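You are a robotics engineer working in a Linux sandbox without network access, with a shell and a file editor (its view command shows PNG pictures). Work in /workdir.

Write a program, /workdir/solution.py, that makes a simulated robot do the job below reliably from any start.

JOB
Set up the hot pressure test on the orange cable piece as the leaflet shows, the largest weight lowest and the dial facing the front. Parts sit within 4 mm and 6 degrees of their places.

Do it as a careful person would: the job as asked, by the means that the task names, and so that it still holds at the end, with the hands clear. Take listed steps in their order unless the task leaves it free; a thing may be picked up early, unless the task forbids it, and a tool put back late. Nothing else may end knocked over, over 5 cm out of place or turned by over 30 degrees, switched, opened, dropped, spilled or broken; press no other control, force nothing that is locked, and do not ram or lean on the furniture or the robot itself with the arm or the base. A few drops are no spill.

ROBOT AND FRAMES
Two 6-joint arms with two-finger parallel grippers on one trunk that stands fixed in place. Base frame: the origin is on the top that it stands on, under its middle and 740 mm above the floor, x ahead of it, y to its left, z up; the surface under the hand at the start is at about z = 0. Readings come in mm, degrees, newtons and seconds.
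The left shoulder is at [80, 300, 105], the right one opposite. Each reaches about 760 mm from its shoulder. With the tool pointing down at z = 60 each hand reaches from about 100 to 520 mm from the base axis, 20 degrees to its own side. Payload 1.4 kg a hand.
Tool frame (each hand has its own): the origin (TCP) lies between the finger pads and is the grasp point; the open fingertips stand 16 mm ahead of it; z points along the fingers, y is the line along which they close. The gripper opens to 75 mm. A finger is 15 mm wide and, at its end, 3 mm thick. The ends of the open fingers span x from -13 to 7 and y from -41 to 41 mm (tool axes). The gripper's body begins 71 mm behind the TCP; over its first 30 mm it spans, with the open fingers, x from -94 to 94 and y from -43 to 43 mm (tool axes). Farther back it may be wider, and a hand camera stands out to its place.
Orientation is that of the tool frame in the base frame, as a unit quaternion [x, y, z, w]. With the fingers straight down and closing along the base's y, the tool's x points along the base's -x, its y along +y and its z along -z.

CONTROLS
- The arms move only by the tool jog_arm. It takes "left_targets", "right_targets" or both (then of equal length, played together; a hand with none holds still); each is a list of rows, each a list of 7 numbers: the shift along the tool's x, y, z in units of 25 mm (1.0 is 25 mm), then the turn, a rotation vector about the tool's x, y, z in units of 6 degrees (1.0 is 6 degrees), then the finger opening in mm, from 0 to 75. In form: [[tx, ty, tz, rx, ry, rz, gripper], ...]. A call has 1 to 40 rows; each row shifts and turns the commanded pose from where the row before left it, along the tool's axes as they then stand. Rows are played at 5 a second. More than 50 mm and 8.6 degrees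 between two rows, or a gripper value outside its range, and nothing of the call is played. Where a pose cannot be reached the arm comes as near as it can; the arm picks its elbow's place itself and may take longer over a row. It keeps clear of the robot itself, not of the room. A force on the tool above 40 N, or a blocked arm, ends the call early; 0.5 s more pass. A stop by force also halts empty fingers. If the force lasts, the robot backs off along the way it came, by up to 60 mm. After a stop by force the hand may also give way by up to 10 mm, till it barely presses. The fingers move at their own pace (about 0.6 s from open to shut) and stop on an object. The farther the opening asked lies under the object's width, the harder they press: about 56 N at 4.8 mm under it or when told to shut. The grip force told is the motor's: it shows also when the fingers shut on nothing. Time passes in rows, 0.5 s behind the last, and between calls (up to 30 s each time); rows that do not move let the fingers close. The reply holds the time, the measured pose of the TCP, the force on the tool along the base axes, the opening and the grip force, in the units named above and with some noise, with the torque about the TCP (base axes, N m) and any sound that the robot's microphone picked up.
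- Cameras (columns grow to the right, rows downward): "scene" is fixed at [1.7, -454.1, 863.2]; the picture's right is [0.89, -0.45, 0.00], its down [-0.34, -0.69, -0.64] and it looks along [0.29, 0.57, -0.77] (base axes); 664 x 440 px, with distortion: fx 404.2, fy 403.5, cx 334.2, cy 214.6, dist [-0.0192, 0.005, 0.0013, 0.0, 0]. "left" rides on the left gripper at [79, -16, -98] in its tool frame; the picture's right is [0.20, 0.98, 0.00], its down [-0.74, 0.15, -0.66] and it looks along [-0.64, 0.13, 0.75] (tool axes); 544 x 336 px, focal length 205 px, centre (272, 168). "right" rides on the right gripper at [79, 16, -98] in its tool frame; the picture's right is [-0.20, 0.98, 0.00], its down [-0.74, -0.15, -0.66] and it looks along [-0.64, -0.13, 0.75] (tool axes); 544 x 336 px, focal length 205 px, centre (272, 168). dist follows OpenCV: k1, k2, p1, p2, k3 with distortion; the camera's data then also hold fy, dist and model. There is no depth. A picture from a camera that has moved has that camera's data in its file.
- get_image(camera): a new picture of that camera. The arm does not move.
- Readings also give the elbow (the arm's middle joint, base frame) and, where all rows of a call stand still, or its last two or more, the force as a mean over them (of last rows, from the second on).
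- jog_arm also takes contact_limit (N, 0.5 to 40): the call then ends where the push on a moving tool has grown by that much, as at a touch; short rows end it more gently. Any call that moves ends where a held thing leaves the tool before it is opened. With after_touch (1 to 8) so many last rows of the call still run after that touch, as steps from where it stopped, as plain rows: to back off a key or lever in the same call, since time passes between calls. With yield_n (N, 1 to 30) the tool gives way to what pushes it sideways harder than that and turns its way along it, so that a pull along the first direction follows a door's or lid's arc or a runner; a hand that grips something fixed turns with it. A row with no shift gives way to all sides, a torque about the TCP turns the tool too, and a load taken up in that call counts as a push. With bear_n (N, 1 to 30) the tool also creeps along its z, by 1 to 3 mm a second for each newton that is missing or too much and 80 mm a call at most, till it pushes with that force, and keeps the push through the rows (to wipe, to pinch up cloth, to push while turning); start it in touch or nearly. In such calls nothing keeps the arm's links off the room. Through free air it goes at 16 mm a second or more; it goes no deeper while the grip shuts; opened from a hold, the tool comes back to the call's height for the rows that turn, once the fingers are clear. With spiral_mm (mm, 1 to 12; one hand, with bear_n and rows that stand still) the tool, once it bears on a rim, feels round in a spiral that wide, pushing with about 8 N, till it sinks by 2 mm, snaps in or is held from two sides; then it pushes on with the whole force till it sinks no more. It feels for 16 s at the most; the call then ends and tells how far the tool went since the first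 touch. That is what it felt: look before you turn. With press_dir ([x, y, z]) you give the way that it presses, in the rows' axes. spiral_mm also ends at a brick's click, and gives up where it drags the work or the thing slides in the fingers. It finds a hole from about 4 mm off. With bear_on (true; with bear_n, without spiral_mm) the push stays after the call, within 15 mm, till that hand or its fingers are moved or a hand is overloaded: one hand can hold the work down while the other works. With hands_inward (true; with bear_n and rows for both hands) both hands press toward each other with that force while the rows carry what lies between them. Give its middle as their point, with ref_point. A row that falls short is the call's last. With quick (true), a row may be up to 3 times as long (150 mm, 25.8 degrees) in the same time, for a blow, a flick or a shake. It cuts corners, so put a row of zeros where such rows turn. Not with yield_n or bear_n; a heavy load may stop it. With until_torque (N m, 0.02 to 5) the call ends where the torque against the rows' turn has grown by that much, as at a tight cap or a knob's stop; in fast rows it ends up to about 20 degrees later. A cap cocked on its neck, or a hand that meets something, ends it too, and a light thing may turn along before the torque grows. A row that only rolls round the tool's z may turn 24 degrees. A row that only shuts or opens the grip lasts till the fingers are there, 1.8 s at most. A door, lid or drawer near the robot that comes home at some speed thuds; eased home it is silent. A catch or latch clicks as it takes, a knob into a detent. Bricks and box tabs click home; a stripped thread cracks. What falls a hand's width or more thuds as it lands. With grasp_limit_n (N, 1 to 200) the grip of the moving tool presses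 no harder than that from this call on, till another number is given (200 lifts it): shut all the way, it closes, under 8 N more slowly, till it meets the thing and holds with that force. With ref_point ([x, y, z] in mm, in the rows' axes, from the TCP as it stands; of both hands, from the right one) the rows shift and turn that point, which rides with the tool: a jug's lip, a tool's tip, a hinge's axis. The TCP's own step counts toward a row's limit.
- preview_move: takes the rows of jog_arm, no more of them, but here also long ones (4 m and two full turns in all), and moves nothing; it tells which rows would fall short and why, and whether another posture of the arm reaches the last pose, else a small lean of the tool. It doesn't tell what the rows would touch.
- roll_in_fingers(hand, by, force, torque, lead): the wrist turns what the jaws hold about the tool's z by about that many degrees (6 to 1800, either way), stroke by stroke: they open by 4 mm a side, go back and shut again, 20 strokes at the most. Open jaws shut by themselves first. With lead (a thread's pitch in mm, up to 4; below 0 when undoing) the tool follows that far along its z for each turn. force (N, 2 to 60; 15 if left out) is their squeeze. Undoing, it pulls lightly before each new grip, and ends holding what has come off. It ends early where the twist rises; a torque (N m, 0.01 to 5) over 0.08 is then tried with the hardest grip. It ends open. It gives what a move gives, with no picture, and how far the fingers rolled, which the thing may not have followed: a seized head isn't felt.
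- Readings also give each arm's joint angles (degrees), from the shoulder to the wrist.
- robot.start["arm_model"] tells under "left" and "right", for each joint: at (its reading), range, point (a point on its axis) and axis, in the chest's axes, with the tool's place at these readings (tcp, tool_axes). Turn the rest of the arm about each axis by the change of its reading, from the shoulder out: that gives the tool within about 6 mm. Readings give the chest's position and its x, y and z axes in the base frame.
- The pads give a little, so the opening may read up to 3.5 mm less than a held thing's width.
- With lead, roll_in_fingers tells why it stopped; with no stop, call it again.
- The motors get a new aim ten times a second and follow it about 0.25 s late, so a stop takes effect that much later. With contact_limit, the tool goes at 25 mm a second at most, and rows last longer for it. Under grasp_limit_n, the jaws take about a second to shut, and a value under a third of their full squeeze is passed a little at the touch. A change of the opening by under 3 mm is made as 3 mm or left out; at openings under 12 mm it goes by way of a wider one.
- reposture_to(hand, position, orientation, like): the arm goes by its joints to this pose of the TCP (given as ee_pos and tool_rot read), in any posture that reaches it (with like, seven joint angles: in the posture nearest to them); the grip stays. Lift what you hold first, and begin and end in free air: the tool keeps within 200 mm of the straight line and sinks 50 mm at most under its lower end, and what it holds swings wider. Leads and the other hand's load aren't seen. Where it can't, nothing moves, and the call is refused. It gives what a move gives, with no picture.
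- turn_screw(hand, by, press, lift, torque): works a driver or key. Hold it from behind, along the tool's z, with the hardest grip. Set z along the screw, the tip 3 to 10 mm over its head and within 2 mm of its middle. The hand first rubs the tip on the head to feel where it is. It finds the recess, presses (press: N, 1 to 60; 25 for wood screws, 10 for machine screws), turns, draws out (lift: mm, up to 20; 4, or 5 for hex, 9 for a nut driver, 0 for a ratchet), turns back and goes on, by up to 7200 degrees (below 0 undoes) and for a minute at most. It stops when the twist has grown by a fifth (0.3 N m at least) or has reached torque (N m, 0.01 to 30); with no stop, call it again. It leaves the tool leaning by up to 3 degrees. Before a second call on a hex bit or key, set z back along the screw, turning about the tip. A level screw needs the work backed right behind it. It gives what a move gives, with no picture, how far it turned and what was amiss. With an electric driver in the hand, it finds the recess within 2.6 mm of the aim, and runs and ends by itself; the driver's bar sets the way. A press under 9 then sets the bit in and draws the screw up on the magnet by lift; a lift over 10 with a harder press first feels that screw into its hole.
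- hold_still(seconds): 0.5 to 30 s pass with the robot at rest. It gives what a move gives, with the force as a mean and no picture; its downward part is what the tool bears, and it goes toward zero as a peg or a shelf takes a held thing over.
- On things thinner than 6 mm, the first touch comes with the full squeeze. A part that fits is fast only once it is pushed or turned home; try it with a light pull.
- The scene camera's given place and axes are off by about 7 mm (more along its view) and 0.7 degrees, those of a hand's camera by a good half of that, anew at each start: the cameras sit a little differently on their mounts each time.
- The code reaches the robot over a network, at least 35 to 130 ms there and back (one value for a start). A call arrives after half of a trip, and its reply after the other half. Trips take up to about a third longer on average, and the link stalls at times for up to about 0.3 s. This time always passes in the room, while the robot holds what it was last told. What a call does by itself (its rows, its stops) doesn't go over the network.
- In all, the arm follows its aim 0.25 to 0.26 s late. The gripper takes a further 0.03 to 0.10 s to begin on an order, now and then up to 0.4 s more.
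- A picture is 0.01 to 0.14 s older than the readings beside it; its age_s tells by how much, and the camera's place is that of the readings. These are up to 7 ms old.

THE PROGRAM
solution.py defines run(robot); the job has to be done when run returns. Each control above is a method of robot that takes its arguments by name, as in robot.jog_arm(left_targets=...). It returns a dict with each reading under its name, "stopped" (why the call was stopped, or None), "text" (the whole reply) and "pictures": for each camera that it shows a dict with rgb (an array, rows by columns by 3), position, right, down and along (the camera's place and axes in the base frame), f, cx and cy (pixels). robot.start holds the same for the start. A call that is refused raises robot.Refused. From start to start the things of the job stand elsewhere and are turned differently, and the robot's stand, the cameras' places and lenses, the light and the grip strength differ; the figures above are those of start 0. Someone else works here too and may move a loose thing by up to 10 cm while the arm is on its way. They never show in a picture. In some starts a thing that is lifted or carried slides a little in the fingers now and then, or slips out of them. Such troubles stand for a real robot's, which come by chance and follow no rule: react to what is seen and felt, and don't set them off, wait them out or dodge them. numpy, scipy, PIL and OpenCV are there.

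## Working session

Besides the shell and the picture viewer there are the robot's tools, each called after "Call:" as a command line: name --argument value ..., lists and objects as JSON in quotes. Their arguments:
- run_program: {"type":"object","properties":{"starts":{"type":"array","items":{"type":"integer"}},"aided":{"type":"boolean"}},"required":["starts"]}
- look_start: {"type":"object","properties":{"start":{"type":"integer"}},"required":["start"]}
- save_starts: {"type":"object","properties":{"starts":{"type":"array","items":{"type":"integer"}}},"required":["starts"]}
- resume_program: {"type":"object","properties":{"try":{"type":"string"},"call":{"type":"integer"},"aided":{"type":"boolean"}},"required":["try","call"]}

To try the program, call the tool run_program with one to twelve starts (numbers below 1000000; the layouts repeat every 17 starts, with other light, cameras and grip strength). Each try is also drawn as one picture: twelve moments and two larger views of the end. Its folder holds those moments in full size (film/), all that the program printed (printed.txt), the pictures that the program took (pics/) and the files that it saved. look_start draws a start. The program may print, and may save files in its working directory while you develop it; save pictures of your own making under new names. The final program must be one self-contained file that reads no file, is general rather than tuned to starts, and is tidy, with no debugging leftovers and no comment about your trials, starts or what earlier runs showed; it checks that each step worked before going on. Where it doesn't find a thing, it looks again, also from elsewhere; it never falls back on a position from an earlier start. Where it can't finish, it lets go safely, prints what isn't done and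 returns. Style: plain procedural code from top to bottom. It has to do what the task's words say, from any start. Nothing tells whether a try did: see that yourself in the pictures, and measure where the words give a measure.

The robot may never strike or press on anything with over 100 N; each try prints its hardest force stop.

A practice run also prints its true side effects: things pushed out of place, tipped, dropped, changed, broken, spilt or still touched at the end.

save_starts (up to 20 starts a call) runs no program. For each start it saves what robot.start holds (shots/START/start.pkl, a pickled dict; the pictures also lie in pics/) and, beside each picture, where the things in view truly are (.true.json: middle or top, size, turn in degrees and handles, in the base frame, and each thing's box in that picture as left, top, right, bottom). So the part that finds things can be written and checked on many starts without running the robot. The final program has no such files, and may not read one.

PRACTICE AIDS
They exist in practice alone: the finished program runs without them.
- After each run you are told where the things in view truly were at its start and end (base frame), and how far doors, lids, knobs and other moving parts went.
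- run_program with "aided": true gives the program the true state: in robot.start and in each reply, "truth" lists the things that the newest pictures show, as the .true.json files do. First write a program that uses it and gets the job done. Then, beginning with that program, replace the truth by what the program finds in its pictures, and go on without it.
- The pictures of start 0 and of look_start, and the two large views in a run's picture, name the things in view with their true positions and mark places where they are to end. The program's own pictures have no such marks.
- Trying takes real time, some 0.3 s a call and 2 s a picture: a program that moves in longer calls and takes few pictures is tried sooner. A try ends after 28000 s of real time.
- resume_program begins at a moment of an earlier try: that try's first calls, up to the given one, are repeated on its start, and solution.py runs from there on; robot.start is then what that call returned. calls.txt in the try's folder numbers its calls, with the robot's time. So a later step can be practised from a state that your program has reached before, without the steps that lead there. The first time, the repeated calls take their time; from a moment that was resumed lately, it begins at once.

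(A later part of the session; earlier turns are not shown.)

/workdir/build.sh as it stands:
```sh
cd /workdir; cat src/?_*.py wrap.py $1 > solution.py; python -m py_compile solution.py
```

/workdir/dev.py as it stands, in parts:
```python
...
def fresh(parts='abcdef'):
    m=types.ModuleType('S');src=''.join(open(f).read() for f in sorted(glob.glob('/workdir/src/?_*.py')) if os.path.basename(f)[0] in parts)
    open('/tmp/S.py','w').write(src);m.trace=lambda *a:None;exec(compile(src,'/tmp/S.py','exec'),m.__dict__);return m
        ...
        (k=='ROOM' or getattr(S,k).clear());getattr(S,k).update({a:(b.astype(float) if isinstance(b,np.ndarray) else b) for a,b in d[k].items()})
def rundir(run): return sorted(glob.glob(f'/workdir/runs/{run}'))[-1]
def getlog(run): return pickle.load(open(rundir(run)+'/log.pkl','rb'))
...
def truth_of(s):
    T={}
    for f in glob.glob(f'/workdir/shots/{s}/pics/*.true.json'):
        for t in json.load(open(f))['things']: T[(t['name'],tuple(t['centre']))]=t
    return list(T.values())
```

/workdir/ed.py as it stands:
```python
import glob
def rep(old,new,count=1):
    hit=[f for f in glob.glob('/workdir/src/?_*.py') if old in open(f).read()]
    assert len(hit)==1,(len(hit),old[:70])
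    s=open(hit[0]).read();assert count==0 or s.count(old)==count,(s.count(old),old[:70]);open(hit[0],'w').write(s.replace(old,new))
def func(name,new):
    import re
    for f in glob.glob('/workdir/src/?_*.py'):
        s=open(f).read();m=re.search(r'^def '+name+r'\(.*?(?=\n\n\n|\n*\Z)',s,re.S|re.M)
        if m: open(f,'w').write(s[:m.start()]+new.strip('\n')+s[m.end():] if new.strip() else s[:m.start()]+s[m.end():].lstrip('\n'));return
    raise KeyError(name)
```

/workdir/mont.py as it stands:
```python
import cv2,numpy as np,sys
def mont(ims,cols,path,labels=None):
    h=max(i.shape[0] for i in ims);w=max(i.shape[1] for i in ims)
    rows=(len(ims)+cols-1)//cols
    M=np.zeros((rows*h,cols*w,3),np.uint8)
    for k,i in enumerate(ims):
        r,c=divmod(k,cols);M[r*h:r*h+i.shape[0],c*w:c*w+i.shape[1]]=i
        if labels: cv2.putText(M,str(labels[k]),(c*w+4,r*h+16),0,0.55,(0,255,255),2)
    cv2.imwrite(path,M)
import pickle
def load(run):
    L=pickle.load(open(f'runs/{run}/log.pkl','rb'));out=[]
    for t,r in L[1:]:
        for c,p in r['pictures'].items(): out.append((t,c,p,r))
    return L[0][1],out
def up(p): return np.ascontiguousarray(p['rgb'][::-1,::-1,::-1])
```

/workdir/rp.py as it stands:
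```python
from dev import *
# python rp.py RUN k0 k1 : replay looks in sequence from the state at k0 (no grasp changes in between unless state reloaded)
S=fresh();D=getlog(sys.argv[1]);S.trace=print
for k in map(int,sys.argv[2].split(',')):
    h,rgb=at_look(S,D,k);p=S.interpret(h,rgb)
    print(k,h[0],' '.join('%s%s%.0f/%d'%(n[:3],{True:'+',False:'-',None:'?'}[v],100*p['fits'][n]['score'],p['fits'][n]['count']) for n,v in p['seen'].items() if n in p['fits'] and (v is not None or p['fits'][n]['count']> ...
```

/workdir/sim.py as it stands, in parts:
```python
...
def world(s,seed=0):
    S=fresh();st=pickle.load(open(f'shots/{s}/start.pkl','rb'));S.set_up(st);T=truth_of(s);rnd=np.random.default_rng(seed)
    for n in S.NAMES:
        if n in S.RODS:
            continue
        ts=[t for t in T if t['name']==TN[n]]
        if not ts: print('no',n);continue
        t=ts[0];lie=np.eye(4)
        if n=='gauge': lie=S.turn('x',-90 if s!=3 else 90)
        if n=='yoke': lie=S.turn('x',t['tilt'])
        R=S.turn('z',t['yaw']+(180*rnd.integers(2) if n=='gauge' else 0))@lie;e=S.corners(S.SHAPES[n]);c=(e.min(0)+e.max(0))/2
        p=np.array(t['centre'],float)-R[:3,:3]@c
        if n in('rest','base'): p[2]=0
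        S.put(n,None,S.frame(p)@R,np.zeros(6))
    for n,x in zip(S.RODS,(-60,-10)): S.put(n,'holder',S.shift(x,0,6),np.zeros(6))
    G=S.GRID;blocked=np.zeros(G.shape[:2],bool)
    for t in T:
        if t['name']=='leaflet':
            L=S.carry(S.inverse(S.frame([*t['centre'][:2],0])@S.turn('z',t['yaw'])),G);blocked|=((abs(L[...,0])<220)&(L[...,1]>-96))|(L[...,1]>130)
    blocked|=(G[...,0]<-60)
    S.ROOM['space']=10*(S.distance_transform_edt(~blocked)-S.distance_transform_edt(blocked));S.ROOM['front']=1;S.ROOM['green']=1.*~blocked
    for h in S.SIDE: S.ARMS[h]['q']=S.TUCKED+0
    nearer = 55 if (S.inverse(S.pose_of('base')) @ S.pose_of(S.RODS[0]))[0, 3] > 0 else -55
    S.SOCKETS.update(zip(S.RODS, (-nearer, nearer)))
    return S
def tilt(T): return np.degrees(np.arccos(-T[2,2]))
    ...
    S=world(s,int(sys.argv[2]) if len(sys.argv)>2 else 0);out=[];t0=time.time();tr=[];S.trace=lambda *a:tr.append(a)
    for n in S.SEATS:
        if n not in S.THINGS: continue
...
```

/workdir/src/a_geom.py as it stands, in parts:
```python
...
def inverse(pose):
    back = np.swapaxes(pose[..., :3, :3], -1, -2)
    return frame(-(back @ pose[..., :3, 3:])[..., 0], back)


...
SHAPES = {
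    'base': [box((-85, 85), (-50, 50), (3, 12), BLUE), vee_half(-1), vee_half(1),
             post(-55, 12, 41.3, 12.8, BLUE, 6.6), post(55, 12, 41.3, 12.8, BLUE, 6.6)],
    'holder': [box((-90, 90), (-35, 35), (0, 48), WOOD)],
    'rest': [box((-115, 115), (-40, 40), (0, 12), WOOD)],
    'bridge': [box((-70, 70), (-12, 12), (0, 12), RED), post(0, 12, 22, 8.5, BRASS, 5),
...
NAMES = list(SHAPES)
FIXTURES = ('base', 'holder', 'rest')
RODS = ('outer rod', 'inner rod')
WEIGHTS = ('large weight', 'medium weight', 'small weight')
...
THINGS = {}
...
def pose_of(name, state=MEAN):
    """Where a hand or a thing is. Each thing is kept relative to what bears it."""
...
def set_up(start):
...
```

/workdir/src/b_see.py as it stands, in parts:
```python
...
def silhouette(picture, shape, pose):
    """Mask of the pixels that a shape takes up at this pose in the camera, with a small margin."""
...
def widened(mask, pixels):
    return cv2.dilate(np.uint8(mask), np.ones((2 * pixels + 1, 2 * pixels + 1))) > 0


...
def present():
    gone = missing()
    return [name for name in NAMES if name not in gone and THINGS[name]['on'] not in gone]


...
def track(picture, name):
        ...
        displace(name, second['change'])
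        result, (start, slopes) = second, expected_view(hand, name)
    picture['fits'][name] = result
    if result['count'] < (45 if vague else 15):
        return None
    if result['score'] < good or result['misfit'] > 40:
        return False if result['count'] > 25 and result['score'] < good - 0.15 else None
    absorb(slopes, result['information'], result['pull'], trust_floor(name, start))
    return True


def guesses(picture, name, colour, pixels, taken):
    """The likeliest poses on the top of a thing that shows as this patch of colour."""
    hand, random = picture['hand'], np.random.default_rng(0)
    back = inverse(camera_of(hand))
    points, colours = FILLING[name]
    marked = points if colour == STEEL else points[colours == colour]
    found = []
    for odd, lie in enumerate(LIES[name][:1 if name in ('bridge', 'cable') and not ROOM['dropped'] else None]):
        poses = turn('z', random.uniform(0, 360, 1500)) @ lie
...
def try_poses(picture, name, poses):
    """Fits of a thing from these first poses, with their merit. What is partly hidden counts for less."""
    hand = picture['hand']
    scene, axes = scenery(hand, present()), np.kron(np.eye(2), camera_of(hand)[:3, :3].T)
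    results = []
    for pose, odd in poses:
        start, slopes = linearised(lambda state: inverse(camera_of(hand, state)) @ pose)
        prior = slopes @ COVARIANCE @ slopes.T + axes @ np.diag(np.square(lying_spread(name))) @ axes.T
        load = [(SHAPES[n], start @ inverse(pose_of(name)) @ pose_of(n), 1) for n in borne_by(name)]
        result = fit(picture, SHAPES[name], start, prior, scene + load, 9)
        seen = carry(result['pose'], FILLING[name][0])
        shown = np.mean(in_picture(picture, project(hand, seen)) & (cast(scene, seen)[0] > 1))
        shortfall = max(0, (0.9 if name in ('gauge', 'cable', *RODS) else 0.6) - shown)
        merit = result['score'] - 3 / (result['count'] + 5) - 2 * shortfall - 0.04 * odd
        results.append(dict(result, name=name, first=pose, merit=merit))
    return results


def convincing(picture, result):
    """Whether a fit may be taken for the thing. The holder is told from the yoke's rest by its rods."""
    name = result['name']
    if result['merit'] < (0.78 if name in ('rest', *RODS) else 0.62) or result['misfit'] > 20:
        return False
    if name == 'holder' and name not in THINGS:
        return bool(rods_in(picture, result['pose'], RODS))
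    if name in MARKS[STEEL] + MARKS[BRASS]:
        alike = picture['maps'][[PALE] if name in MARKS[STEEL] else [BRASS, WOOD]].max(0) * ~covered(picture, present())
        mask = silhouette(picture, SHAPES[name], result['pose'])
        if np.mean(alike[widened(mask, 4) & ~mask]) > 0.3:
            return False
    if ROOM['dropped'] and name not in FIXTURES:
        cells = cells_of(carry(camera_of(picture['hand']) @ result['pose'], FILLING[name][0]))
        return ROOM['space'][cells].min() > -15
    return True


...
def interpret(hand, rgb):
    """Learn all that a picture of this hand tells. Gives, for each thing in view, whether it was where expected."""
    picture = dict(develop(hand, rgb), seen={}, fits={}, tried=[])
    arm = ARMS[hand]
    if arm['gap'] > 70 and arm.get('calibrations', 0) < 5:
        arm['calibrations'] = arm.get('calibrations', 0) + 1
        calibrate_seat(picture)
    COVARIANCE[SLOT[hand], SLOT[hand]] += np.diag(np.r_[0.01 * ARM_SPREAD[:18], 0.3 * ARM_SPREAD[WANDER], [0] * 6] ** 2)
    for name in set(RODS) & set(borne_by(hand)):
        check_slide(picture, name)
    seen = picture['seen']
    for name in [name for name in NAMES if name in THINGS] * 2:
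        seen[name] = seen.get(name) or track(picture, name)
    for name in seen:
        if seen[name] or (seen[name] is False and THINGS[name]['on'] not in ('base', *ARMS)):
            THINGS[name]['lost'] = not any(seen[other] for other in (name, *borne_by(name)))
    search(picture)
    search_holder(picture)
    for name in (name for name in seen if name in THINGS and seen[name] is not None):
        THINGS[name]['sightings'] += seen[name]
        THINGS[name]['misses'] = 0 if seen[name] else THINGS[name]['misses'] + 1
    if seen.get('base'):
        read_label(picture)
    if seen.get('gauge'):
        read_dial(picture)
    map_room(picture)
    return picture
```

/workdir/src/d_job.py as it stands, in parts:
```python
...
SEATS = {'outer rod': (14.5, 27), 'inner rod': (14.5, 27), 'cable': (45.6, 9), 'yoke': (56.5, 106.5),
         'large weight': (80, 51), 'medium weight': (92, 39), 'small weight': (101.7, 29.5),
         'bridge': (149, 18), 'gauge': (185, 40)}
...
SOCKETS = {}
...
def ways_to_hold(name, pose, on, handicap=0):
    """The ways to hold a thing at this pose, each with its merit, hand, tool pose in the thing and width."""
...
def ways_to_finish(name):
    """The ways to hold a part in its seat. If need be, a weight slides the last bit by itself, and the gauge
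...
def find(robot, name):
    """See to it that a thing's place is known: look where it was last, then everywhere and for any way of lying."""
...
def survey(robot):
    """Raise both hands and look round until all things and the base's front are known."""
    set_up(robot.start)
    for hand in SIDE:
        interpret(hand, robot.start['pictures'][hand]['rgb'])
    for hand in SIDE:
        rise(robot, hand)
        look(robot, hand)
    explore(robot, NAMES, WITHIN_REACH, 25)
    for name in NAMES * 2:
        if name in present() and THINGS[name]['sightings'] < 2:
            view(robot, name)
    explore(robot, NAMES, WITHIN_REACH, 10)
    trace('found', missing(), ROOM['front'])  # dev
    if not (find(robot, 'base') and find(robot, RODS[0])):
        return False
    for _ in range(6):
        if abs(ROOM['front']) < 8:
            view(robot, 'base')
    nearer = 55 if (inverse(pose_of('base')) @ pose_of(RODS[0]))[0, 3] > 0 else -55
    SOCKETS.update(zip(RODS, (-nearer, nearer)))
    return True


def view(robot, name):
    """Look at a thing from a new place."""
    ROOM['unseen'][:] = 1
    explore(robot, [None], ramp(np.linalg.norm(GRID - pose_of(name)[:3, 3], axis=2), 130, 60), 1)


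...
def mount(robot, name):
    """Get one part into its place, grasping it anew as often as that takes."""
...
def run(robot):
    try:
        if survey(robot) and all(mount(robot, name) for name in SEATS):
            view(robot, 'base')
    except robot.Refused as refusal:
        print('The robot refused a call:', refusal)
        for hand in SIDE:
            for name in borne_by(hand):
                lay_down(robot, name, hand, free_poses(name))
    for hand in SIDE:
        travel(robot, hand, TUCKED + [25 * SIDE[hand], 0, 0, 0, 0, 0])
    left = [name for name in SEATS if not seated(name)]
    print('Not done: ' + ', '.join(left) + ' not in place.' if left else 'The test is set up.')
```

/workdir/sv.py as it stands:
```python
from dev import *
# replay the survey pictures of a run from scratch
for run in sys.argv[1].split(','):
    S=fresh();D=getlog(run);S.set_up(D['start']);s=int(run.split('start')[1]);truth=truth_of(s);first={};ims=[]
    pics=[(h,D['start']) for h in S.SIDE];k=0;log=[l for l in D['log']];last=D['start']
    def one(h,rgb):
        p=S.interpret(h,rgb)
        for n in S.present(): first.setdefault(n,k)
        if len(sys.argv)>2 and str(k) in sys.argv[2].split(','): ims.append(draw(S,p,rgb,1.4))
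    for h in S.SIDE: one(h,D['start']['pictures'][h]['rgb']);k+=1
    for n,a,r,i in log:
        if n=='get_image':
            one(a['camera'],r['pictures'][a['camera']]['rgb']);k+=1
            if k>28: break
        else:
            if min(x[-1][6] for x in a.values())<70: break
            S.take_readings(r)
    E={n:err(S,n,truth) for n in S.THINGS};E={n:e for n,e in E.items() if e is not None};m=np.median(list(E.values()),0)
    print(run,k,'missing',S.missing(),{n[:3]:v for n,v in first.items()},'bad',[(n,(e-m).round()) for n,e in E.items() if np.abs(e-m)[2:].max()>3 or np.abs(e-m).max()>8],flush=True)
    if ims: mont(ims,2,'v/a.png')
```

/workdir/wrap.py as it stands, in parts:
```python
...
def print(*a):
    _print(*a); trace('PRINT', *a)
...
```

```bash
cd /workdir; export OMP_NUM_THREADS=1; python - <<'E'
s=open('dev.py').read()
s=s.replace("def rundir","    for t in S.THINGS.values(): t.setdefault('sightings',0);t.setdefault('misses',0)\ndef rundir");open('dev.py','w').write(s)
E
(python sim.py 0,1,2,3,4,5,6,7,8 > /tmp/s1 &  python sim.py 9,10,11,12,13,14,15,16 > /tmp/s2; wait); cat /tmp/s1 /tmp/s2
(python rp.py 016_start4 105,107,108,113,116,117,77,81,84 | sed -E 's/ (hol|res|cab|lar|med|sma|out|inn)[-+?][0-9]+\/[0-9]+//g' ) ; python rp.py 016_start5 41,50,51,52 | sed -E 's/ (hol|res|cab|lar|med|sma|out|inn)[-+?][0-9]+\/[0-9]+//g'; python sv.py 016_start6
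```

```text
0 out:l112/10 inn:l114/10 cab:r100/45 yok:l109/30 lar:l101/15 med:l101/10 sma:l98/35 bri:l90/36B gau:l89/90 10s
1 out:l111/10 inn:l114/20 cab:r100/45 yok:l109/30 lar:l100/20 med:l101/10 sma:r100/25 bri:r107/36B gau:l94/80 11s
2 out:l110/10 inn:l113/20 cab:r98/0 yok:l107/30 lar:r99/20 med:l101/10 sma:l101/15 bri:r107/36B gau:l81/90 10s
3 out:l110/10 inn:l114/10 cab:r99/45 yok:r96/30 lar:r100/20 med:r101/15 sma:r101/15 bri:l105/18B gau:l>seat67/50,l109/40 15s
4 out:-----(148) inn:r106/50 cab:r98/15 yok:l91/60 lar:l91/30 med:l95/40 sma:r98/40 bri:l>top0/36B,l103/36B gau:l69/69 9s
5 out:l106/50 inn:r113/20 cab:r99/15 yok:r>top0/22,r106/45 lar:r99/15 med:r87/0 sma:r100/15 bri:r84/27B gau:l>seat70/60,l100/80 8s
6 out:l112/10 inn:l114/10 cab:r99/45 yok:r108/45 lar:l99/20 med:l101/10 sma:r100/25 bri:l107/27B gau:r>top0/30,r96/60 11s
7 out:l111/10 inn:l114/10 cab:r100/45 yok:r108/45 lar:l100/20 med:l101/10 sma:r100/25 bri:r107/36B gau:l79/90 9s
no large weight
8 out:l111/10 inn:l114/10 cab:r100/45 yok:l106/30 med:l105/15 sma:r100/20 bri:l105/18B gau:l96/60 8s
9 out:l109/20 inn:l113/20 cab:r98/0 yok:l107/45 lar:r93/30 med:l101/15 sma:r101/15 bri:r108/27B gau:r87/90 9s
10 out:l112/10 inn:l114/10 cab:l91/30 yok:l109/30 lar:l100/15 med:l101/10 sma:l100/30 bri:l97/27B gau:l81/69 9s
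11 out:l111/10 inn:l114/10 cab:r98/0 yok:r107/45 lar:r96/25 med:r101/15 sma:r100/15 bri:r97/36B gau:r84/76 10s
12 out:l111/20 inn:l114/20 cab:r100/45 yok:l107/30 lar:l100/20 med:l101/10 sma:r100/25 bri:l107/27B gau:l97/50 12s
13 out:l108/40 inn:l114/20 cab:r100/45 yok:r107/30 lar:r100/15 med:r101/10 sma:r101/15 bri:l105/36B gau:r84/90 12s
14 out:l110/10 inn:l113/10 cab:r100/45 yok:r93/60 lar:l100/20 med:l101/10 sma:l100/20 bri:r106/36B gau:l93/80 10s
15 out:l111/10 inn:l114/10 cab:l95/47 yok:l106/30 lar:l100/15 med:l101/10 sma:l100/25 bri:l105/27B gau:l95/70 7s
no large weight
16 out:l110/20 inn:l114/10 cab:r97/0 yok:r106/30 med:r105/15 sma:r101/15 bri:r107/27B gau:l73/90 12s
105 l bas+74/158 bri+67/251 yok+89/126 gau+72/70
107 l bas+83/156 bri+72/198 yok+83/74 gau+71/58
      strayed bridge [18.  0.  0.] 72.70911729065494 45.508878488614386 0.7087727420002811
108 l bas+85/161 bri+71/244 yok+83/55 gau+63/57
113 l bas+79/125 bri+60/262 yok+81/69 gau+60/58
      strayed bridge [0. 0. 0.] 83.79833771477212 -51.74573888653796 0.9021574331408073
116 l bas+81/160 bri+90/176 yok+82/83 gau+58/59
      strayed bridge [0. 0. 0.] 84.02338272148894 -49.050139230546534 0.9111181852154742
117 l bas+79/175 bri+91/174 yok+93/79 gau+58/61
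77 l bas+88/87 bri+96/101 yok+81/172 gau+77/120
      strayed gauge [12.34  0.   37.99] 37.015794873070476 20.17629206874274 0.8336092869473569
81 l bas+92/38 bri+98/26 yok+88/174 gau+83/101
84 l bas+75/66 bri+98/31 yok+88/203 gau+84/103
      strayed yoke [ 0.  0. 37.] 106.17546048512749 39.97972579496497 0.818650581515384
41 l bri+97/48 yok+82/299
50 l bas+87/75 yok+76/161 gau+79/108
      strayed yoke [ 0.  0. 37.] 85.5292612814427 55.6562456360323 0.8385233127767698
51 l yok+84/220
52 l yok+84/159
016_start6 29 missing ['holder', 'outer rod', 'inner rod'] {'bri': 0, 'yok': 0, 'res': 1, 'cab': 1, 'bas': 4, 'lar': 4, 'med': 4, 'sma': 4, 'gau': 5} bad [('bridge', array([12., -1.,  0., -0.,  0.])), ('yoke', array([-196.,  530.,   -4.,  -11.,   -3.]))]
```

```bash
cd /workdir; export OMP_NUM_THREADS=1; cat > t1.py <<'E'
from sim import *
S=fresh();D=getlog('016_start6');S.set_up(D['start']);rgb=D['start']['pictures']['left']['rgb'];p=S.interpret('left',rgb);r=p['fits']['yoke']
m=S.silhouette(p,S.SHAPES['yoke'],r['pose']);ring=S.widened(m,4)&~m
print(r['merit'],r['score'],m.sum(),ring.sum(),[p['maps'][c][ring].mean().round(2) for c in range(9)],[p['maps'][c][m].mean().round(2) for c in range(9)],p['robot'][ring].mean(),S.pose_of('yoke'))
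S=world(4);n='outer rod';print(S.pose_of('holder')[:3,3],S.pose_of(n)[:3,3],S.pose_of('inner rod')[:3,3])
W=S.ways_to_hold(n,S.pose_of(n),'holder');print(len(W),[(w['hand'],round(w['merit']),round(tilt(S.pose_of(n)@w['grasp']))) for w in W])
F=S.ways_to_finish(n);print([(w['hand'][0],round(w['merit']),round(tilt(w['pose']@w['grasp']))) for w in F][::4])
E
python t1.py
```

```text
0.698075865520413 0.7360505490647168 5415 1002 [np.float32(0.97), np.float32(0.0), np.float32(0.0), np.float32(0.0), np.float32(0.0), np.float32(0.0), np.float32(0.03), np.float32(0.01), np.float32(0.01)] [np.float32(0.07), np.float32(0.0), np.float32(0.0), np.float32(0.0), np.float32(0.63), np.float32(0.86), np.float32(0.05), np.float32(0.04), np.float32(0.05)] 0.0 [[ -0.18  -0.98  -0.02 301.17]
 [  0.98  -0.18  -0.03 390.22]
 [  0.02  -0.03   1.     0.25]
 [  0.     0.     0.     1.  ]]
[ 637. -151.    0.] [ 695.22 -136.48    6.  ] [ 646.7  -148.58    6.  ]
0 []
[('l', 45, 80), ('l', 48, 70), ('l', 50, 60), ('l', 51, 50), ('l', 53, 40), ('l', 54, 30), ('l', 50, 20), ('l', 55, 20), ('l', 55, 30), ('l', 53, 40), ('l', 51, 50), ('l', 51, 60), ('l', 50, 70), ('l', 47, 80), ('l', 32, 90), ('l', 54, 40), ('l', 53, 50), ('l', 51, 60), ('l', 48, 70), ('r', 43, 80), ('r', 47, 70), ('r', 49, 60), ('r', 51, 50), ('r', 52, 40), ('r', 53, 30), ('r', 50, 20), ('r', 53, 20), ('r', 54, 30), ('r', 52, 40), ('r', 50, 50), ('r', 50, 60), ('r', 49, 70), ('r', 47, 80), ('r', 36, 90), ('r', 54, 50), ('r', 53, 60), ('r', 49, 70)]
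```

```bash
cd /workdir; export OMP_NUM_THREADS=1; cat > e.py <<'E'
from ed import *
rep("(0.9 if name in ('gauge', 'cable', *RODS) else 0.6)","(0.6 if name in ('bridge', *FIXTURES) else 0.88)")
rep("""    if not (find(robot, 'base') and find(robot, RODS[0])):
        return False
""","""    if not all(find(robot, name) for name in ('base', *RODS)):
        return False
""")
rep("""    nearer = 55 if (inverse(pose_of('base')) @ pose_of(RODS[0]))[0, 3] > 0 else -55
    SOCKETS.update(zip(RODS, (-nearer, nearer)))
    return True
""","""    return True


def order_of_work():
    \"\"\"The leaflet's order. The rod that is the easier to take comes first and gets the farther socket.\"\"\"
    rods = sorted(RODS, key=lambda rod: -max(
        (way['merit'] for way in ways_to_hold(rod, pose_of(rod), THINGS[rod]['on'])), default=0))
    nearer = 55 if (inverse(pose_of('base')) @ pose_of(rods[0]))[0, 3] > 0 else -55
    SOCKETS.update(zip(rods, (-nearer, nearer)))
    return rods + [name for name in SEATS if name not in RODS]
""")
rep("all(mount(robot, name) for name in SEATS)","all(mount(robot, name) for name in order_of_work())")
s=open('sim.py').read()
s=s.replace("""    nearer = 55 if (S.inverse(S.pose_of('base')) @ S.pose_of(S.RODS[0]))[0, 3] > 0 else -55
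    S.SOCKETS.update(zip(S.RODS, (-nearer, nearer)))
""","    S.ORDER=S.order_of_work()\n").replace("for n in S.SEATS:","for n in S.ORDER:");open('sim.py','w').write(s)
E
python e.py; (python sim.py 0,1,2,3,4,5,6,7,8 > /tmp/s1 &  python sim.py 9,10,11,12,13,14,15,16 > /tmp/s2; wait); cat /tmp/s1 /tmp/s2 | cut -c1-50 | tr '\n' '|'; (python sv.py 016_start6,016_start0,016_start4,016_start5,016_start8 > /tmp/s1 & python sv.py 016_start9,016_start11,016_start20,015_start2,015_start10,015_start14 >/tmp/s2; wait); cat /tmp/s1 /tmp/s2
```

```text
0 inn:l111/20 out:l114/10 cab:r100/45 yok:l109/30 |1 out:l111/10 inn:l114/20 cab:r100/45 yok:l109/30 |2 out:l110/10 inn:l113/20 cab:r98/0 yok:l107/30 la|3 inn:l110/20 out:l114/10 cab:r99/45 yok:r96/30 la|4 inn:r107/50 out:r99/60 cab:r98/15 yok:l91/60 lar|5 inn:r106/10 out:r113/20 cab:r99/15 yok:r>top0/22|6 out:l112/10 inn:l114/10 cab:r99/45 yok:r108/45 l|7 inn:l111/10 out:l113/10 cab:r100/45 yok:r108/45 |no large weight|8 inn:l111/10 out:l114/10 cab:r100/45 yok:l106/30 |9 inn:l109/20 out:l113/20 cab:r98/0 yok:l107/45 la|10 inn:l111/10 out:l114/10 cab:l91/30 yok:l109/30 |11 out:l111/10 inn:l114/10 cab:r98/0 yok:r107/45 l|12 out:l111/20 inn:l114/20 cab:r100/45 yok:l107/30|13 out:l108/40 inn:l114/20 cab:r100/45 yok:r107/30|14 inn:l111/10 out:l113/20 cab:r100/45 yok:r93/60 |15 inn:l111/20 out:l113/20 cab:l95/47 yok:l106/30 |no large weight|16 out:l110/20 inn:l114/10 cab:r97/0 yok:r106/30 m|016_start6 29 missing ['holder', 'outer rod', 'inner rod'] {'bri': 0, 'res': 1, 'cab': 1, 'yok': 3, 'bas': 4, 'lar': 4, 'med': 4, 'sma': 4, 'gau': 5} bad [('bridge', array([11.,  0.,  0., -0.,  0.]))]
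016_start0 10 missing [] {'hol': 0, 'gau': 0, 'res': 1, 'out': 2, 'inn': 2, 'cab': 3, 'bas': 4, 'bri': 4, 'med': 5, 'lar': 6, 'sma': 6, 'yok': 9} bad []
016_start4 10 missing [] {'bas': 1, 'bri': 1, 'gau': 1, 'hol': 3, 'out': 3, 'inn': 3, 'res': 4, 'lar': 4, 'med': 4, 'yok': 6, 'sma': 6, 'cab': 7} bad []
016_start5 8 missing [] {'res': 1, 'bas': 4, 'hol': 4, 'gau': 4, 'out': 4, 'inn': 4, 'cab': 5, 'lar': 5, 'med': 5, 'sma': 5, 'yok': 6, 'bri': 7} bad [('small weight', array([ 18., -88.,   0.,   0.,  -0.])), ('yoke', array([ 0., -8.,  3., -0., -2.]))]
016_start8 7 missing ['gauge'] {'hol': 0, 'out': 0, 'inn': 0, 'res': 1, 'cab': 3, 'bas': 4, 'yok': 4, 'lar': 4, 'sma': 4, 'med': 5, 'bri': 6} bad []
016_start9 7 missing [] {'res': 1, 'hol': 2, 'out': 2, 'inn': 2, 'cab': 3, 'bri': 4, 'bas': 5, 'yok': 5, 'gau': 5, 'lar': 6, 'med': 6, 'sma': 6} bad []
016_start11 8 missing [] {'res': 1, 'cab': 1, 'yok': 4, 'gau': 4, 'bas': 5, 'hol': 5, 'lar': 5, 'med': 5, 'out': 5, 'inn': 5, 'sma': 6, 'bri': 7} bad []
016_start20 9 missing ['yoke'] {'hol': 0, 'out': 0, 'inn': 0, 'res': 1, 'cab': 1, 'med': 1, 'gau': 2, 'bas': 4, 'bri': 4, 'sma': 5, 'lar': 8} bad []
015_start2 6 missing [] {'gau': 0, 'res': 1, 'cab': 1, 'hol': 2, 'out': 2, 'inn': 2, 'bas': 4, 'lar': 4, 'med': 4, 'sma': 4, 'bri': 5, 'yok': 5} bad []
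015_start10 7 missing [] {'yok': 0, 'res': 1, 'gau': 2, 'cab': 3, 'med': 4, 'sma': 4, 'bas': 5, 'lar': 5, 'hol': 6, 'bri': 6, 'out': 6, 'inn': 6} bad [('cable', array([  7., -11.,  -0.,   0.,   1.]))]
015_start14 8 missing [] {'res': 1, 'cab': 1, 'hol': 2, 'out': 2, 'inn': 2, 'yok': 3, 'med': 4, 'sma': 4, 'gau': 4, 'bas': 5, 'bri': 5, 'lar': 7} bad [('inner rod', array([ -5., -50.,  -1.,  -0.,   0.]))]
numpy/_core/fromnumeric.py:3860: RuntimeWarning: Mean of empty slice.
  return _methods._mean(a, axis=axis, dtype=dtype,
numpy/_core/_methods.py:144: RuntimeWarning: invalid value encountered in scalar divide
  ret = ret.dtype.type(ret / rcount)
```

```bash
cd /workdir; export OMP_NUM_THREADS=1; cat > e.py <<'E'
from ed import *
rep("""        if np.mean(alike[widened(mask, 4) & ~mask]) > 0.3:
""","""        ring = widened(mask, 4) & ~mask
        if alike[ring].sum() >= 0.3 * ring.sum():
""")
E
python e.py; python - <<'E'
from dev import *
print([ (t['name'],t['centre']) for t in truth_of(5) if 'small' in t['name'] or 'yoke' in t['name']],[ (t['name'],t['centre']) for t in truth_of(14) if 'rod' in t['name']])
D=getlog('016_start5')
for n,k,r,i in D['log']:
    if n=='get_image' and i<110:
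        T=r.get('truth',[]);T=T['things'] if isinstance(T,dict) else T
        x=[(t['name'][:5],t['centre'],t['tilt']) for t in T if 'small' in t['name'] or 'load' in t['name']]
        if x: print(i,x)
E
bash build.sh
```

```text
[('load yoke', [129.0, -678.0, 12.0]), ('small ring weight', [153.0, -577.0, 4.0]), ('plywood yoke rest', [302.0, -472.0, 17.0])] [('guide rod', [438.0, 417.0, 83.0])]
2 [('load ', [129.0, -678.0, 12.0], 90), ('small', [153.0, -577.0, 4.0], 0)]
4 [('load ', [129.0, -678.0, 12.0], 90), ('small', [153.0, -577.0, 4.0], 0)]
6 [('load ', [129.0, -678.0, 12.0], 90), ('small', [153.0, -577.0, 4.0], 0)]
8 [('load ', [129.0, -678.0, 12.0], 90), ('small', [153.0, -577.0, 4.0], 0)]
10 [('load ', [129.0, -678.0, 12.0], 90), ('small', [153.0, -577.0, 4.0], 0)]
12 [('load ', [129.0, -678.0, 12.0], 90), ('small', [153.0, -577.0, 4.0], 0)]
16 [('load ', [129.0, -678.0, 12.0], 90), ('small', [153.0, -577.0, 4.0], 0)]
20 [('load ', [129.0, -678.0, 12.0], 90), ('small', [153.0, -577.0, 4.0], 0)]
24 [('load ', [129.0, -678.0, 12.0], 90), ('small', [153.0, -577.0, 4.0], 0)]
26 [('load ', [129.0, -678.0, 12.0], 90), ('small', [153.0, -577.0, 4.0], 0)]
30 [('load ', [129.0, -678.0, 12.0], 90), ('small', [153.0, -577.0, 4.0], 0)]
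39 [('load ', [129.0, -678.0, 12.0], 90), ('small', [153.0, -577.0, 4.0], 0)]
43 [('load ', [129.0, -678.0, 12.0], 90), ('small', [153.0, -577.0, 4.0], 0)]
46 [('load ', [129.0, -678.0, 12.0], 90), ('small', [153.0, -577.0, 4.0], 0)]
49 [('load ', [129.0, -678.0, 12.0], 90), ('small', [153.0, -577.0, 4.0], 0)]
53 [('load ', [129.0, -678.0, 12.0], 90), ('small', [153.0, -577.0, 4.0], 0)]
55 [('load ', [129.0, -678.0, 12.0], 90), ('small', [153.0, -577.0, 4.0], 0)]
60 [('load ', [129.0, -678.0, 12.0], 90), ('small', [153.0, -577.0, 4.0], 0)]
66 [('load ', [129.0, -678.0, 12.0], 90), ('small', [153.0, -577.0, 4.0], 0)]
70 [('load ', [129.0, -678.0, 12.0], 90), ('small', [153.0, -577.0, 4.0], 0)]
73 [('load ', [129.0, -678.0, 12.0], 90), ('small', [153.0, -577.0, 4.0], 0)]
77 [('load ', [129.0, -678.0, 12.0], 90), ('small', [153.0, -577.0, 4.0], 0)]
84 [('load ', [129.0, -678.0, 12.0], 90), ('small', [153.0, -577.0, 4.0], 0)]
86 [('load ', [129.0, -678.0, 12.0], 90), ('small', [153.0, -577.0, 4.0], 0)]
89 [('load ', [129.0, -678.0, 12.0], 90), ('small', [153.0, -577.0, 4.0], 0)]
97 [('load ', [129.0, -678.0, 12.0], 90), ('small', [153.0, -577.0, 4.0], 0)]
101 [('load ', [129.0, -678.0, 12.0], 90), ('small', [153.0, -577.0, 4.0], 0)]
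104 [('load ', [59.0, -696.0, 12.0], 90), ('small', [153.0, -577.0, 4.0], 0)]
107 [('load ', [59.0, -696.0, 12.0], 90), ('small', [153.0, -577.0, 4.0], 0)]
```

```bash
cd /workdir; export OMP_NUM_THREADS=1; python sv.py 016_start5 5,6; grep -E "look [4-9] " runs/016_start5/trace.txt
```

```text
016_start5 8 missing [] {'res': 1, 'bas': 4, 'hol': 4, 'gau': 4, 'out': 4, 'inn': 4, 'cab': 5, 'lar': 5, 'med': 5, 'sma': 5, 'yok': 6, 'bri': 7} bad [('small weight', array([ 18., -88.,   0.,   0.,  -0.])), ('yoke', array([ 0., -8.,  3., -0., -2.]))]
[6 4s]    look 4 r res+95/30 bas+98/123 hol+93/116 gau+86/110 out+59/47 inn+91/36
[8 6s]    look 5 r bas+97/29 res+95/144 cab+87/60 med+98/43 lar+96/47
[10 7s]    look 6 r cab+99/28 lar+96/65 sma+95/33 yok+80/139
[12 7s]    look 7 l bas+93/203 hol+99/109 med+98/24 gau+95/30 out+87/62 inn+66/62 bri+91/61
[16 9s]    look 8 r hol+94/79 out+93/58 inn+75/63
[20 10s]    look 9 r hol+99/104 out+80/46 inn+63/84
```

View /workdir/v/a.png

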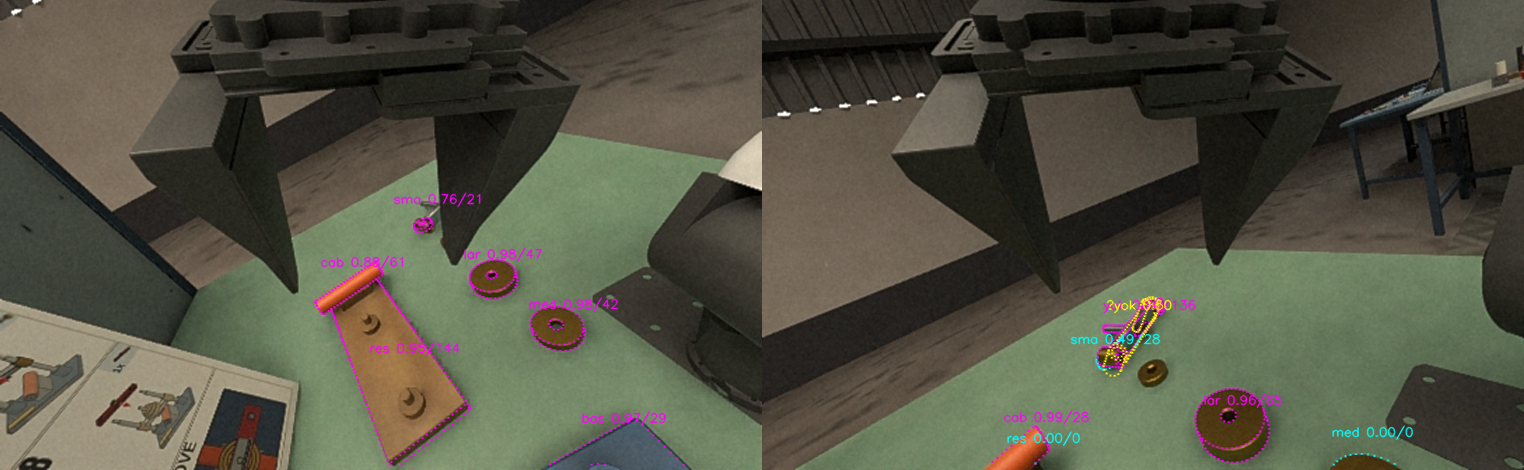

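```bash
cd /workdir; export OMP_NUM_THREADS=1; cat > e.py <<'E'
from ed import *
rep("(0.78 if name in ('rest', *RODS) else 0.62)","(0.78 if name in ('rest', *RODS) else 0.73 if name in WEIGHTS else 0.62)")
rep("""    for name in NAMES * 2:
        if name in present() and THINGS[name]['sightings'] < 2:
            view(robot, name)
""","""    for last in (False, False, True):
        for name in present():
            if THINGS[name]['sightings'] < 2:
                view(robot, name)
                THINGS[name]['lost'] |= last and THINGS[name]['sightings'] < 2
""")
E
python e.py; grep -n "del THINGS" src/*; bash build.sh
```

```text
src/b_see.py:497:        del THINGS['rest']
```

```bash
cd /workdir; export OMP_NUM_THREADS=1; cat > e.py <<'E'
from ed import *
rep("        del THINGS['rest']\n","        THINGS['rest']['lost'] = True\n")
rep("    for name in (name for name in seen if name in THINGS and seen[name] is not None):","    for name in (name for name in seen if seen[name] is not None):")
E
python e.py; bash build.sh
```

```text
(no output)
```

Call:
run_program --starts '[0,4,5,6,7,12,15,16]' --aided true

```text
start 0: the program ran to its end; ended at 598 s after 324 calls; force stops 0; side effects: none; picture: runs/017_start0/film.png
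truly, at the start (base frame, mm): guide rod middle [388.0, 454.0, 83.0], turned -104.0 degrees; guide rod middle [376.0, 406.0, 83.0], turned -104.0 degrees; cable test piece middle [412.0, -302.0, 31.0], turned -7.0 degrees; load yoke middle [469.0, 67.0, 37.0], turned 174.0 degrees; large ring weight middle [165.0, -126.0, 6.0], turned -69.0 degrees; medium ring weight middle [286.0, -73.0, 5.0], turned -113.0 degrees; small ring weight middle [140.0, -208.0, 4.0], turned -76.0 degrees; gauge bridge middle [153.0, 290.0, 11.0], turned -78.0 degrees; dent gauge middle [394.0, 265.0, 10.0], turned -35.0 degrees; drilled plywood holder middle [373.0, 396.0, 24.0], turned -104.0 degrees; plywood yoke rest middle [423.0, -215.0, 17.0], turned -97.0 degrees; pressure rig base middle [300.0, 80.0, 22.0], turned -90.0 degrees; leaflet middle [669.0, 93.0, 133.0], turned -92.0 degrees
truly, at the end (base frame, mm): guide rod middle [300.0, 135.0, 91.0], turned -162.0 degrees; guide rod middle [300.0, 25.0, 91.0], turned 179.0 degrees; cable test piece middle [300.0, 80.0, 46.0], turned 0.0 degrees; load yoke middle [300.0, 80.0, 94.0], turned -90.0 degrees; large ring weight middle [301.0, 81.0, 86.0], turned -77.0 degrees; medium ring weight middle [300.0, 81.0, 97.0], turned -141.0 degrees; small ring weight middle [300.0, 80.0, 106.0], turned 91.0 degrees; gauge bridge middle [300.0, 80.0, 160.0], turned -90.0 degrees; dent gauge middle [299.0, 80.0, 185.0], turned -90.0 degrees; drilled plywood holder middle [373.0, 396.0, 24.0], turned -104.0 degrees; plywood yoke rest middle [423.0, -217.0, 17.0], turned -97.0 degrees; pressure rig base middle [300.0, 80.0, 22.0], turned -90.0 degrees
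The test is set up.

start 4: the program ran to its end; ended at 321 s after 169 calls; force stops 0; side effects: dent rod0 is still touched; picture: runs/017_start4/film.png
truly, at the start (base frame, mm): guide rod middle [695.0, -137.0, 83.0], turned -166.0 degrees; guide rod middle [647.0, -149.0, 83.0], turned -166.0 degrees; cable test piece middle [133.0, -101.0, 31.0], turned -103.0 degrees; load yoke middle [77.0, 81.0, 37.0], turned 171.0 degrees; large ring weight middle [247.0, 19.0, 6.0], turned -155.0 degrees; medium ring weight middle [342.0, 58.0, 5.0], turned 139.0 degrees; small ring weight middle [146.0, 135.0, 4.0], turned -174.0 degrees; gauge bridge middle [621.0, 105.0, 11.0], turned -73.0 degrees; dent gauge middle [418.0, -156.0, 10.0], turned -59.0 degrees; leaflet middle [366.0, -373.0, 133.0], turned -176.0 degrees; plywood yoke rest middle [219.0, -121.0, 17.0], turned 167.0 degrees; pressure rig base middle [480.0, 0.0, 22.0], turned 180.0 degrees; drilled plywood holder middle [637.0, -151.0, 24.0], turned -166.0 degrees
truly, at the end (base frame, mm): guide rod middle [215.0, -381.0, 244.0], turned -170.0 degrees; guide rod middle [425.0, 0.0, 91.0], turned -150.0 degrees; cable test piece middle [133.0, -101.0, 31.0], turned -103.0 degrees; load yoke middle [77.0, 81.0, 37.0], turned 171.0 degrees; large ring weight middle [247.0, 19.0, 6.0], turned -155.0 degrees; medium ring weight middle [342.0, 58.0, 5.0], turned 139.0 degrees; small ring weight middle [146.0, 135.0, 4.0], turned -174.0 degrees; gauge bridge middle [621.0, 105.0, 11.0], turned -73.0 degrees; dent gauge middle [418.0, -156.0, 10.0], turned -59.0 degrees; leaflet middle [366.0, -373.0, 133.0], turned -176.0 degrees; plywood yoke rest middle [219.0, -121.0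, 17.0], turned 167.0 degrees
The left arm stopped: out of reach
The left arm stopped: out of reach
The outer rod did not go in.
The outer rod did not go in.
The outer rod did not go in.
The outer rod did not go in.
Not done: outer rod, cable, yoke, large weight, medium weight, small weight, bridge, gauge not in place.

start 5: the program ran to its end; ended at 794 s after 409 calls; force stops 0; side effects: none; picture: runs/017_start5/film.png
truly, at the start (base frame, mm): guide rod middle [351.0, 41.0, 83.0], turned -127.0 degrees; guide rod middle [321.0, 1.0, 83.0], turned -127.0 degrees; cable test piece middle [315.0, -559.0, 31.0], turned 8.0 degrees; load yoke middle [129.0, -678.0, 12.0], turned -154.0 degrees; large ring weight middle [150.0, -474.0, 6.0], turned 42.0 degrees; medium ring weight middle [140.0, -387.0, 5.0], turned -76.0 degrees; small ring weight middle [153.0, -577.0, 4.0], turned -100.0 degrees; gauge bridge middle [-22.0, -159.0, 11.0], turned -83.0 degrees; dent gauge middle [345.0, -205.0, 10.0], turned 154.0 degrees; leaflet middle [537.0, -282.0, 133.0], turned -98.0 degrees; plywood yoke rest middle [302.0, -472.0, 17.0], turned -82.0 degrees; pressure rig base middle [200.0, -220.0, 22.0], turned -90.0 degrees; drilled plywood holder middle [315.0, -7.0, 24.0], turned -127.0 degrees
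truly, at the end (base frame, mm): guide rod middle [200.0, -165.0, 91.0], turned -165.0 degrees; guide rod middle [200.0, -275.0, 91.0], turned 150.0 degrees; cable test piece middle [200.0, -220.0, 46.0], turned -180.0 degrees; load yoke middle [199.0, -220.0, 94.0], turned 90.0 degrees; large ring weight middle [200.0, -219.0, 86.0], turned -144.0 degrees; medium ring weight middle [199.0, -220.0, 97.0], turned -71.0 degrees; small ring weight middle [198.0, -220.0, 106.0], turned -31.0 degrees; gauge bridge middle [200.0, -220.0, 160.0], turned -90.0 degrees; dent gauge middle [200.0, -220.0, 185.0], turned -90.0 degrees; plywood yoke rest middle [302.0, -472.0, 17.0], turned -82.0 degrees; pressure rig base middle [200.0, -220.0, 22.0], turned -90.0 degrees; leaflet middle [537.0, -282.0, 133.0], turned -98.0 degrees
The right arm stopped: out of reach
The right arm stopped: out of reach
The right arm stopped: out of reach
The right arm stopped: out of reach
The right arm stopped: out of reach
The test is set up.

start 6: the program ran to its end; ended at 472 s after 186 calls; force stops 0; side effects: none; picture: runs/017_start6/film.png
truly, at the start (base frame, mm): guide rod middle [268.0, 423.0, 83.0], turned -80.0 degrees; guide rod middle [277.0, 374.0, 83.0], turned -80.0 degrees; cable test piece middle [379.0, -252.0, 31.0], turned -26.0 degrees; load yoke middle [508.0, -136.0, 40.0], turned 112.0 degrees; large ring weight middle [215.0, -200.0, 6.0], turned -105.0 degrees; medium ring weight middle [156.0, -53.0, 5.0], turned -65.0 degrees; small ring weight middle [283.0, -186.0, 4.0], turned -107.0 degrees; gauge bridge middle [378.0, 466.0, 11.0], turned 96.0 degrees; dent gauge middle [183.0, 66.0, 10.0], turned 90.0 degrees; plywood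 yoke rest middle [418.0, -174.0, 17.0], turned -116.0 degrees; drilled plywood holder middle [279.0, 364.0, 24.0], turned -80.0 degrees; pressure rig base middle [300.0, 80.0, 22.0], turned -90.0 degrees
truly, at the end (base frame, mm): guide rod middle [300.0, 25.0, 91.0], turned 148.0 degrees; guide rod middle [300.0, 135.0, 91.0], turned -123.0 degrees; cable test piece middle [297.0, 80.0, 46.0], turned 0.0 degrees; load yoke middle [546.0, -114.0, 12.0], turned 110.0 degrees; medium ring weight middle [156.0, -53.0, 5.0], turned -65.0 degrees; gauge bridge middle [378.0, 466.0, 11.0], turned 96.0 degrees; dent gauge middle [183.0, 66.0, 10.0], turned 90.0 degrees; drilled plywood holder middle [279.0, 364.0, 24.0], turned -80.0 degrees; plywood yoke rest middle [410.0, -175.0, 17.0], turned -113.0 degrees; pressure rig base middle [300.0, 80.0, 22.0], turned -90.0 degrees
The right arm stopped: stopped in row 5 (right hand): the held thing left the tool; the commanded pose is now the measured one
The yoke slipped out of the fingers.
Not done: yoke, large weight, medium weight, small weight, bridge, gauge not in place.

start 7: the program ran to its end; ended at 624 s after 335 calls; force stops 0; side effects: none; picture: runs/017_start7/film.png
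truly, at the start (base frame, mm): guide rod middle [427.0, 356.0, 83.0], turned -103.0 degrees; guide rod middle [416.0, 307.0, 83.0], turned -103.0 degrees; cable test piece middle [433.0, -282.0, 31.0], turned 10.0 degrees; load yoke middle [299.0, -87.0, 37.0], turned -69.0 degrees; large ring weight middle [167.0, -188.0, 6.0], turned -101.0 degrees; medium ring weight middle [218.0, -61.0, 5.0], turned -62.0 degrees; small ring weight middle [300.0, -306.0, 4.0], turned 179.0 degrees; gauge bridge middle [146.0, 68.0, 11.0], turned 73.0 degrees; dent gauge middle [466.0, 105.0, 10.0], turned -153.0 degrees; drilled plywood holder middle [414.0, 297.0, 24.0], turned -103.0 degrees; plywood yoke rest middle [418.0, -196.0, 17.0], turned -80.0 degrees; pressure rig base middle [300.0, 80.0, 22.0], turned -90.0 degrees; leaflet middle [657.0, 63.0, 133.0], turned -96.0 degrees
truly, at the end (base frame, mm): guide rod middle [300.0, 135.0, 91.0], turned -134.0 degrees; guide rod middle [300.0, 25.0, 91.0], turned 90.0 degrees; cable test piece middle [298.0, 80.0, 46.0], turned 0.0 degrees; load yoke middle [300.0, 80.0, 94.0], turned -90.0 degrees; large ring weight middle [300.0, 80.0, 86.0], turned -49.0 degrees; medium ring weight middle [299.0, 80.0, 97.0], turned -95.0 degrees; small ring weight middle [299.0, 79.0, 106.0], turned -107.0 degrees; gauge bridge middle [300.0, 80.0, 160.0], turned 90.0 degrees; dent gauge middle [300.0, 80.0, 185.0], turned -90.0 degrees; drilled plywood holder middle [414.0, 297.0, 24.0], turned -103.0 degrees; plywood yoke rest middle [418.0, -197.0, 17.0], turned -80.0 degrees; pressure rig base middle [300.0, 80.0, 22.0], turned -90.0 degrees
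The right arm has met something.
The test is set up.

start 12: the program ran to its end; ended at 554 s after 318 calls; force stops 0; side effects: none; picture: runs/017_start12/film.png
truly, at the start (base frame, mm): guide rod middle [446.0, 275.0, 83.0], turned -69.0 degrees; guide rod middle [464.0, 228.0, 83.0], turned -69.0 degrees; cable test piece middle [450.0, -261.0, 31.0], turned -5.0 degrees; load yoke middle [198.0, -145.0, 37.0], turned -88.0 degrees; large ring weight middle [263.0, -173.0, 6.0], turned -86.0 degrees; medium ring weight middle [270.0, -71.0, 5.0], turned 147.0 degrees; small ring weight middle [364.0, -198.0, 4.0], turned -31.0 degrees; gauge bridge middle [482.0, 394.0, 11.0], turned 149.0 degrees; dent gauge middle [252.0, 311.0, 10.0], turned 167.0 degrees; drilled plywood holder middle [467.0, 219.0, 24.0], turned -69.0 degrees; plywood yoke rest middle [458.0, -174.0, 17.0], turned -95.0 degrees; pressure rig base middle [300.0, 80.0, 22.0], turned -90.0 degrees; leaflet middle [677.0, 143.0, 133.0], turned -89.0 degrees
truly, at the end (base frame, mm): guide rod middle [300.0, 25.0, 91.0], turned -59.0 degrees; guide rod middle [301.0, 135.0, 91.0], turned -105.0 degrees; cable test piece middle [299.0, 80.0, 46.0], turned 0.0 degrees; load yoke middle [300.0, 80.0, 94.0], turned -90.0 degrees; large ring weight middle [299.0, 81.0, 86.0], turned -98.0 degrees; medium ring weight middle [299.0, 80.0, 97.0], turned 133.0 degrees; small ring weight middle [300.0, 80.0, 106.0], turned 25.0 degrees; gauge bridge middle [301.0, 80.0, 160.0], turned 89.0 degrees; dent gauge middle [301.0, 80.0, 185.0], turned -90.0 degrees; drilled plywood holder middle [467.0, 219.0, 24.0], turned -69.0 degrees; pressure rig base middle [300.0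, 80.0, 22.0], turned -90.0 degrees; plywood yoke rest middle [458.0, -173.0, 17.0], turned -95.0 degrees
The medium weight did not go in.
The left arm has met something.
The left arm has met something.
The test is set up.

start 15: the program ran to its end; ended at 688 s after 355 calls; force stops 0; side effects: none; picture: runs/017_start15/film.png
truly, at the start (base frame, mm): guide rod middle [379.0, 492.0, 83.0], turned -97.0 degrees; guide rod middle [372.0, 442.0, 83.0], turned -97.0 degrees; cable test piece middle [443.0, -191.0, 31.0], turned 4.0 degrees; load yoke middle [324.0, -6.0, 37.0], turned -162.0 degrees; large ring weight middle [186.0, 17.0, 6.0], turned -102.0 degrees; medium ring weight middle [294.0, 15.0, 5.0], turned 2.0 degrees; small ring weight middle [127.0, -186.0, 4.0], turned 110.0 degrees; gauge bridge middle [217.0, 389.0, 11.0], turned 125.0 degrees; dent gauge middle [420.0, 128.0, 10.0], turned 154.0 degrees; drilled plywood holder middle [371.0, 432.0, 24.0], turned -97.0 degrees; plywood yoke rest middle [436.0, -103.0, 17.0], turned -86.0 degrees; pressure rig base middle [300.0, 180.0, 22.0], turned -90.0 degrees; leaflet middle [617.0, 303.0, 133.0], turned -91.0 degrees
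truly, at the end (base frame, mm): guide rod middle [300.0, 236.0, 91.0], turned -135.0 degrees; guide rod middle [300.0, 126.0, 91.0], turned 149.0 degrees; cable test piece middle [298.0, 180.0, 46.0], turned 0.0 degrees; load yoke middle [300.0, 181.0, 94.0], turned -90.0 degrees; large ring weight middle [299.0, 181.0, 86.0], turned -127.0 degrees; medium ring weight middle [299.0, 182.0, 97.0], turned -32.0 degrees; small ring weight middle [299.0, 181.0, 106.0], turned -135.0 degrees; gauge bridge middle [300.0, 181.0, 160.0], turned 90.0 degrees; dent gauge middle [301.0, 181.0, 185.0], turned -91.0 degrees; drilled plywood holder middle [371.0, 432.0, 24.0], turned -97.0 degrees; pressure rig base middle [300.0, 180.0, 22.0], turned -90.0 degrees; leaflet middle [617.0, 303.0, 133.0], turned -91.0 degrees; plywood yoke rest middle [436.0, -105.0, 17.0], turned -85.0 degrees
The outer rod did not go in.
The test is set up.

start 16: the program ran to its end; ended at 716 s after 407 calls; force stops 0; side effects: dent gauge is still touched; picture: runs/017_start16/film.png
truly, at the start (base frame, mm): guide rod middle [362.0, 285.0, 83.0], turned -84.0 degrees; guide rod middle [368.0, 235.0, 83.0], turned -84.0 degrees; cable test piece middle [428.0, -385.0, 31.0], turned 14.0 degrees; load yoke middle [259.0, -344.0, 37.0], turned -67.0 degrees; medium ring weight middle [204.0, -115.0, 5.0], turned 64.0 degrees; small ring weight middle [227.0, -366.0, 4.0], turned -118.0 degrees; gauge bridge middle [112.0, 77.0, 11.0], turned -50.0 degrees; dent gauge middle [272.0, 268.0, 10.0], turned -119.0 degrees; plywood yoke rest middle [407.0, -300.0, 17.0], turned -76.0 degrees; drilled plywood holder middle [369.0, 225.0, 24.0], turned -84.0 degrees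; pressure rig base middle [300.0, -20.0, 22.0], turned -90.0 degrees; leaflet middle [640.0, 32.0, 133.0], turned -96.0 degrees
truly, at the end (base frame, mm): guide rod middle [300.0, -75.0, 91.0], turned -61.0 degrees; guide rod middle [300.0, 35.0, 91.0], turned -120.0 degrees; cable test piece middle [301.0, -20.0, 46.0], turned 0.0 degrees; load yoke middle [300.0, -20.0, 94.0], turned -90.0 degrees; large ring weight middle [300.0, -20.0, 86.0], turned -9.0 degrees; medium ring weight middle [300.0, -20.0, 97.0], turned 107.0 degrees; small ring weight middle [299.0, -20.0, 106.0], turned -1.0 degrees; gauge bridge middle [300.0, -20.0, 160.0], turned -90.0 degrees; dent gauge middle [322.0, -155.0, 238.0], turned -72.0 degrees; pressure rig base middle [300.0, -20.0, 22.0], turned -90.0 degrees; plywood yoke rest middle [407.0, -300.0, 17.0], turned -76.0 degrees; leaflet middle [640.0, 32.0, 133.0], turned -96.0 degrees; drilled plywood holder middle [369.0, 225.0, 24.0], turned -84.0 degrees
The cable did not go in.
The large weight did not go in.
The left arm stopped: stopped in row 5 (left hand): the held thing left the tool; the commanded pose is now the measured one
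The gauge slipped out of the fingers.
The left arm stopped: out of reach
The gauge did not go in.
The left arm stopped: out of reach
Not done: gauge not in place.
```

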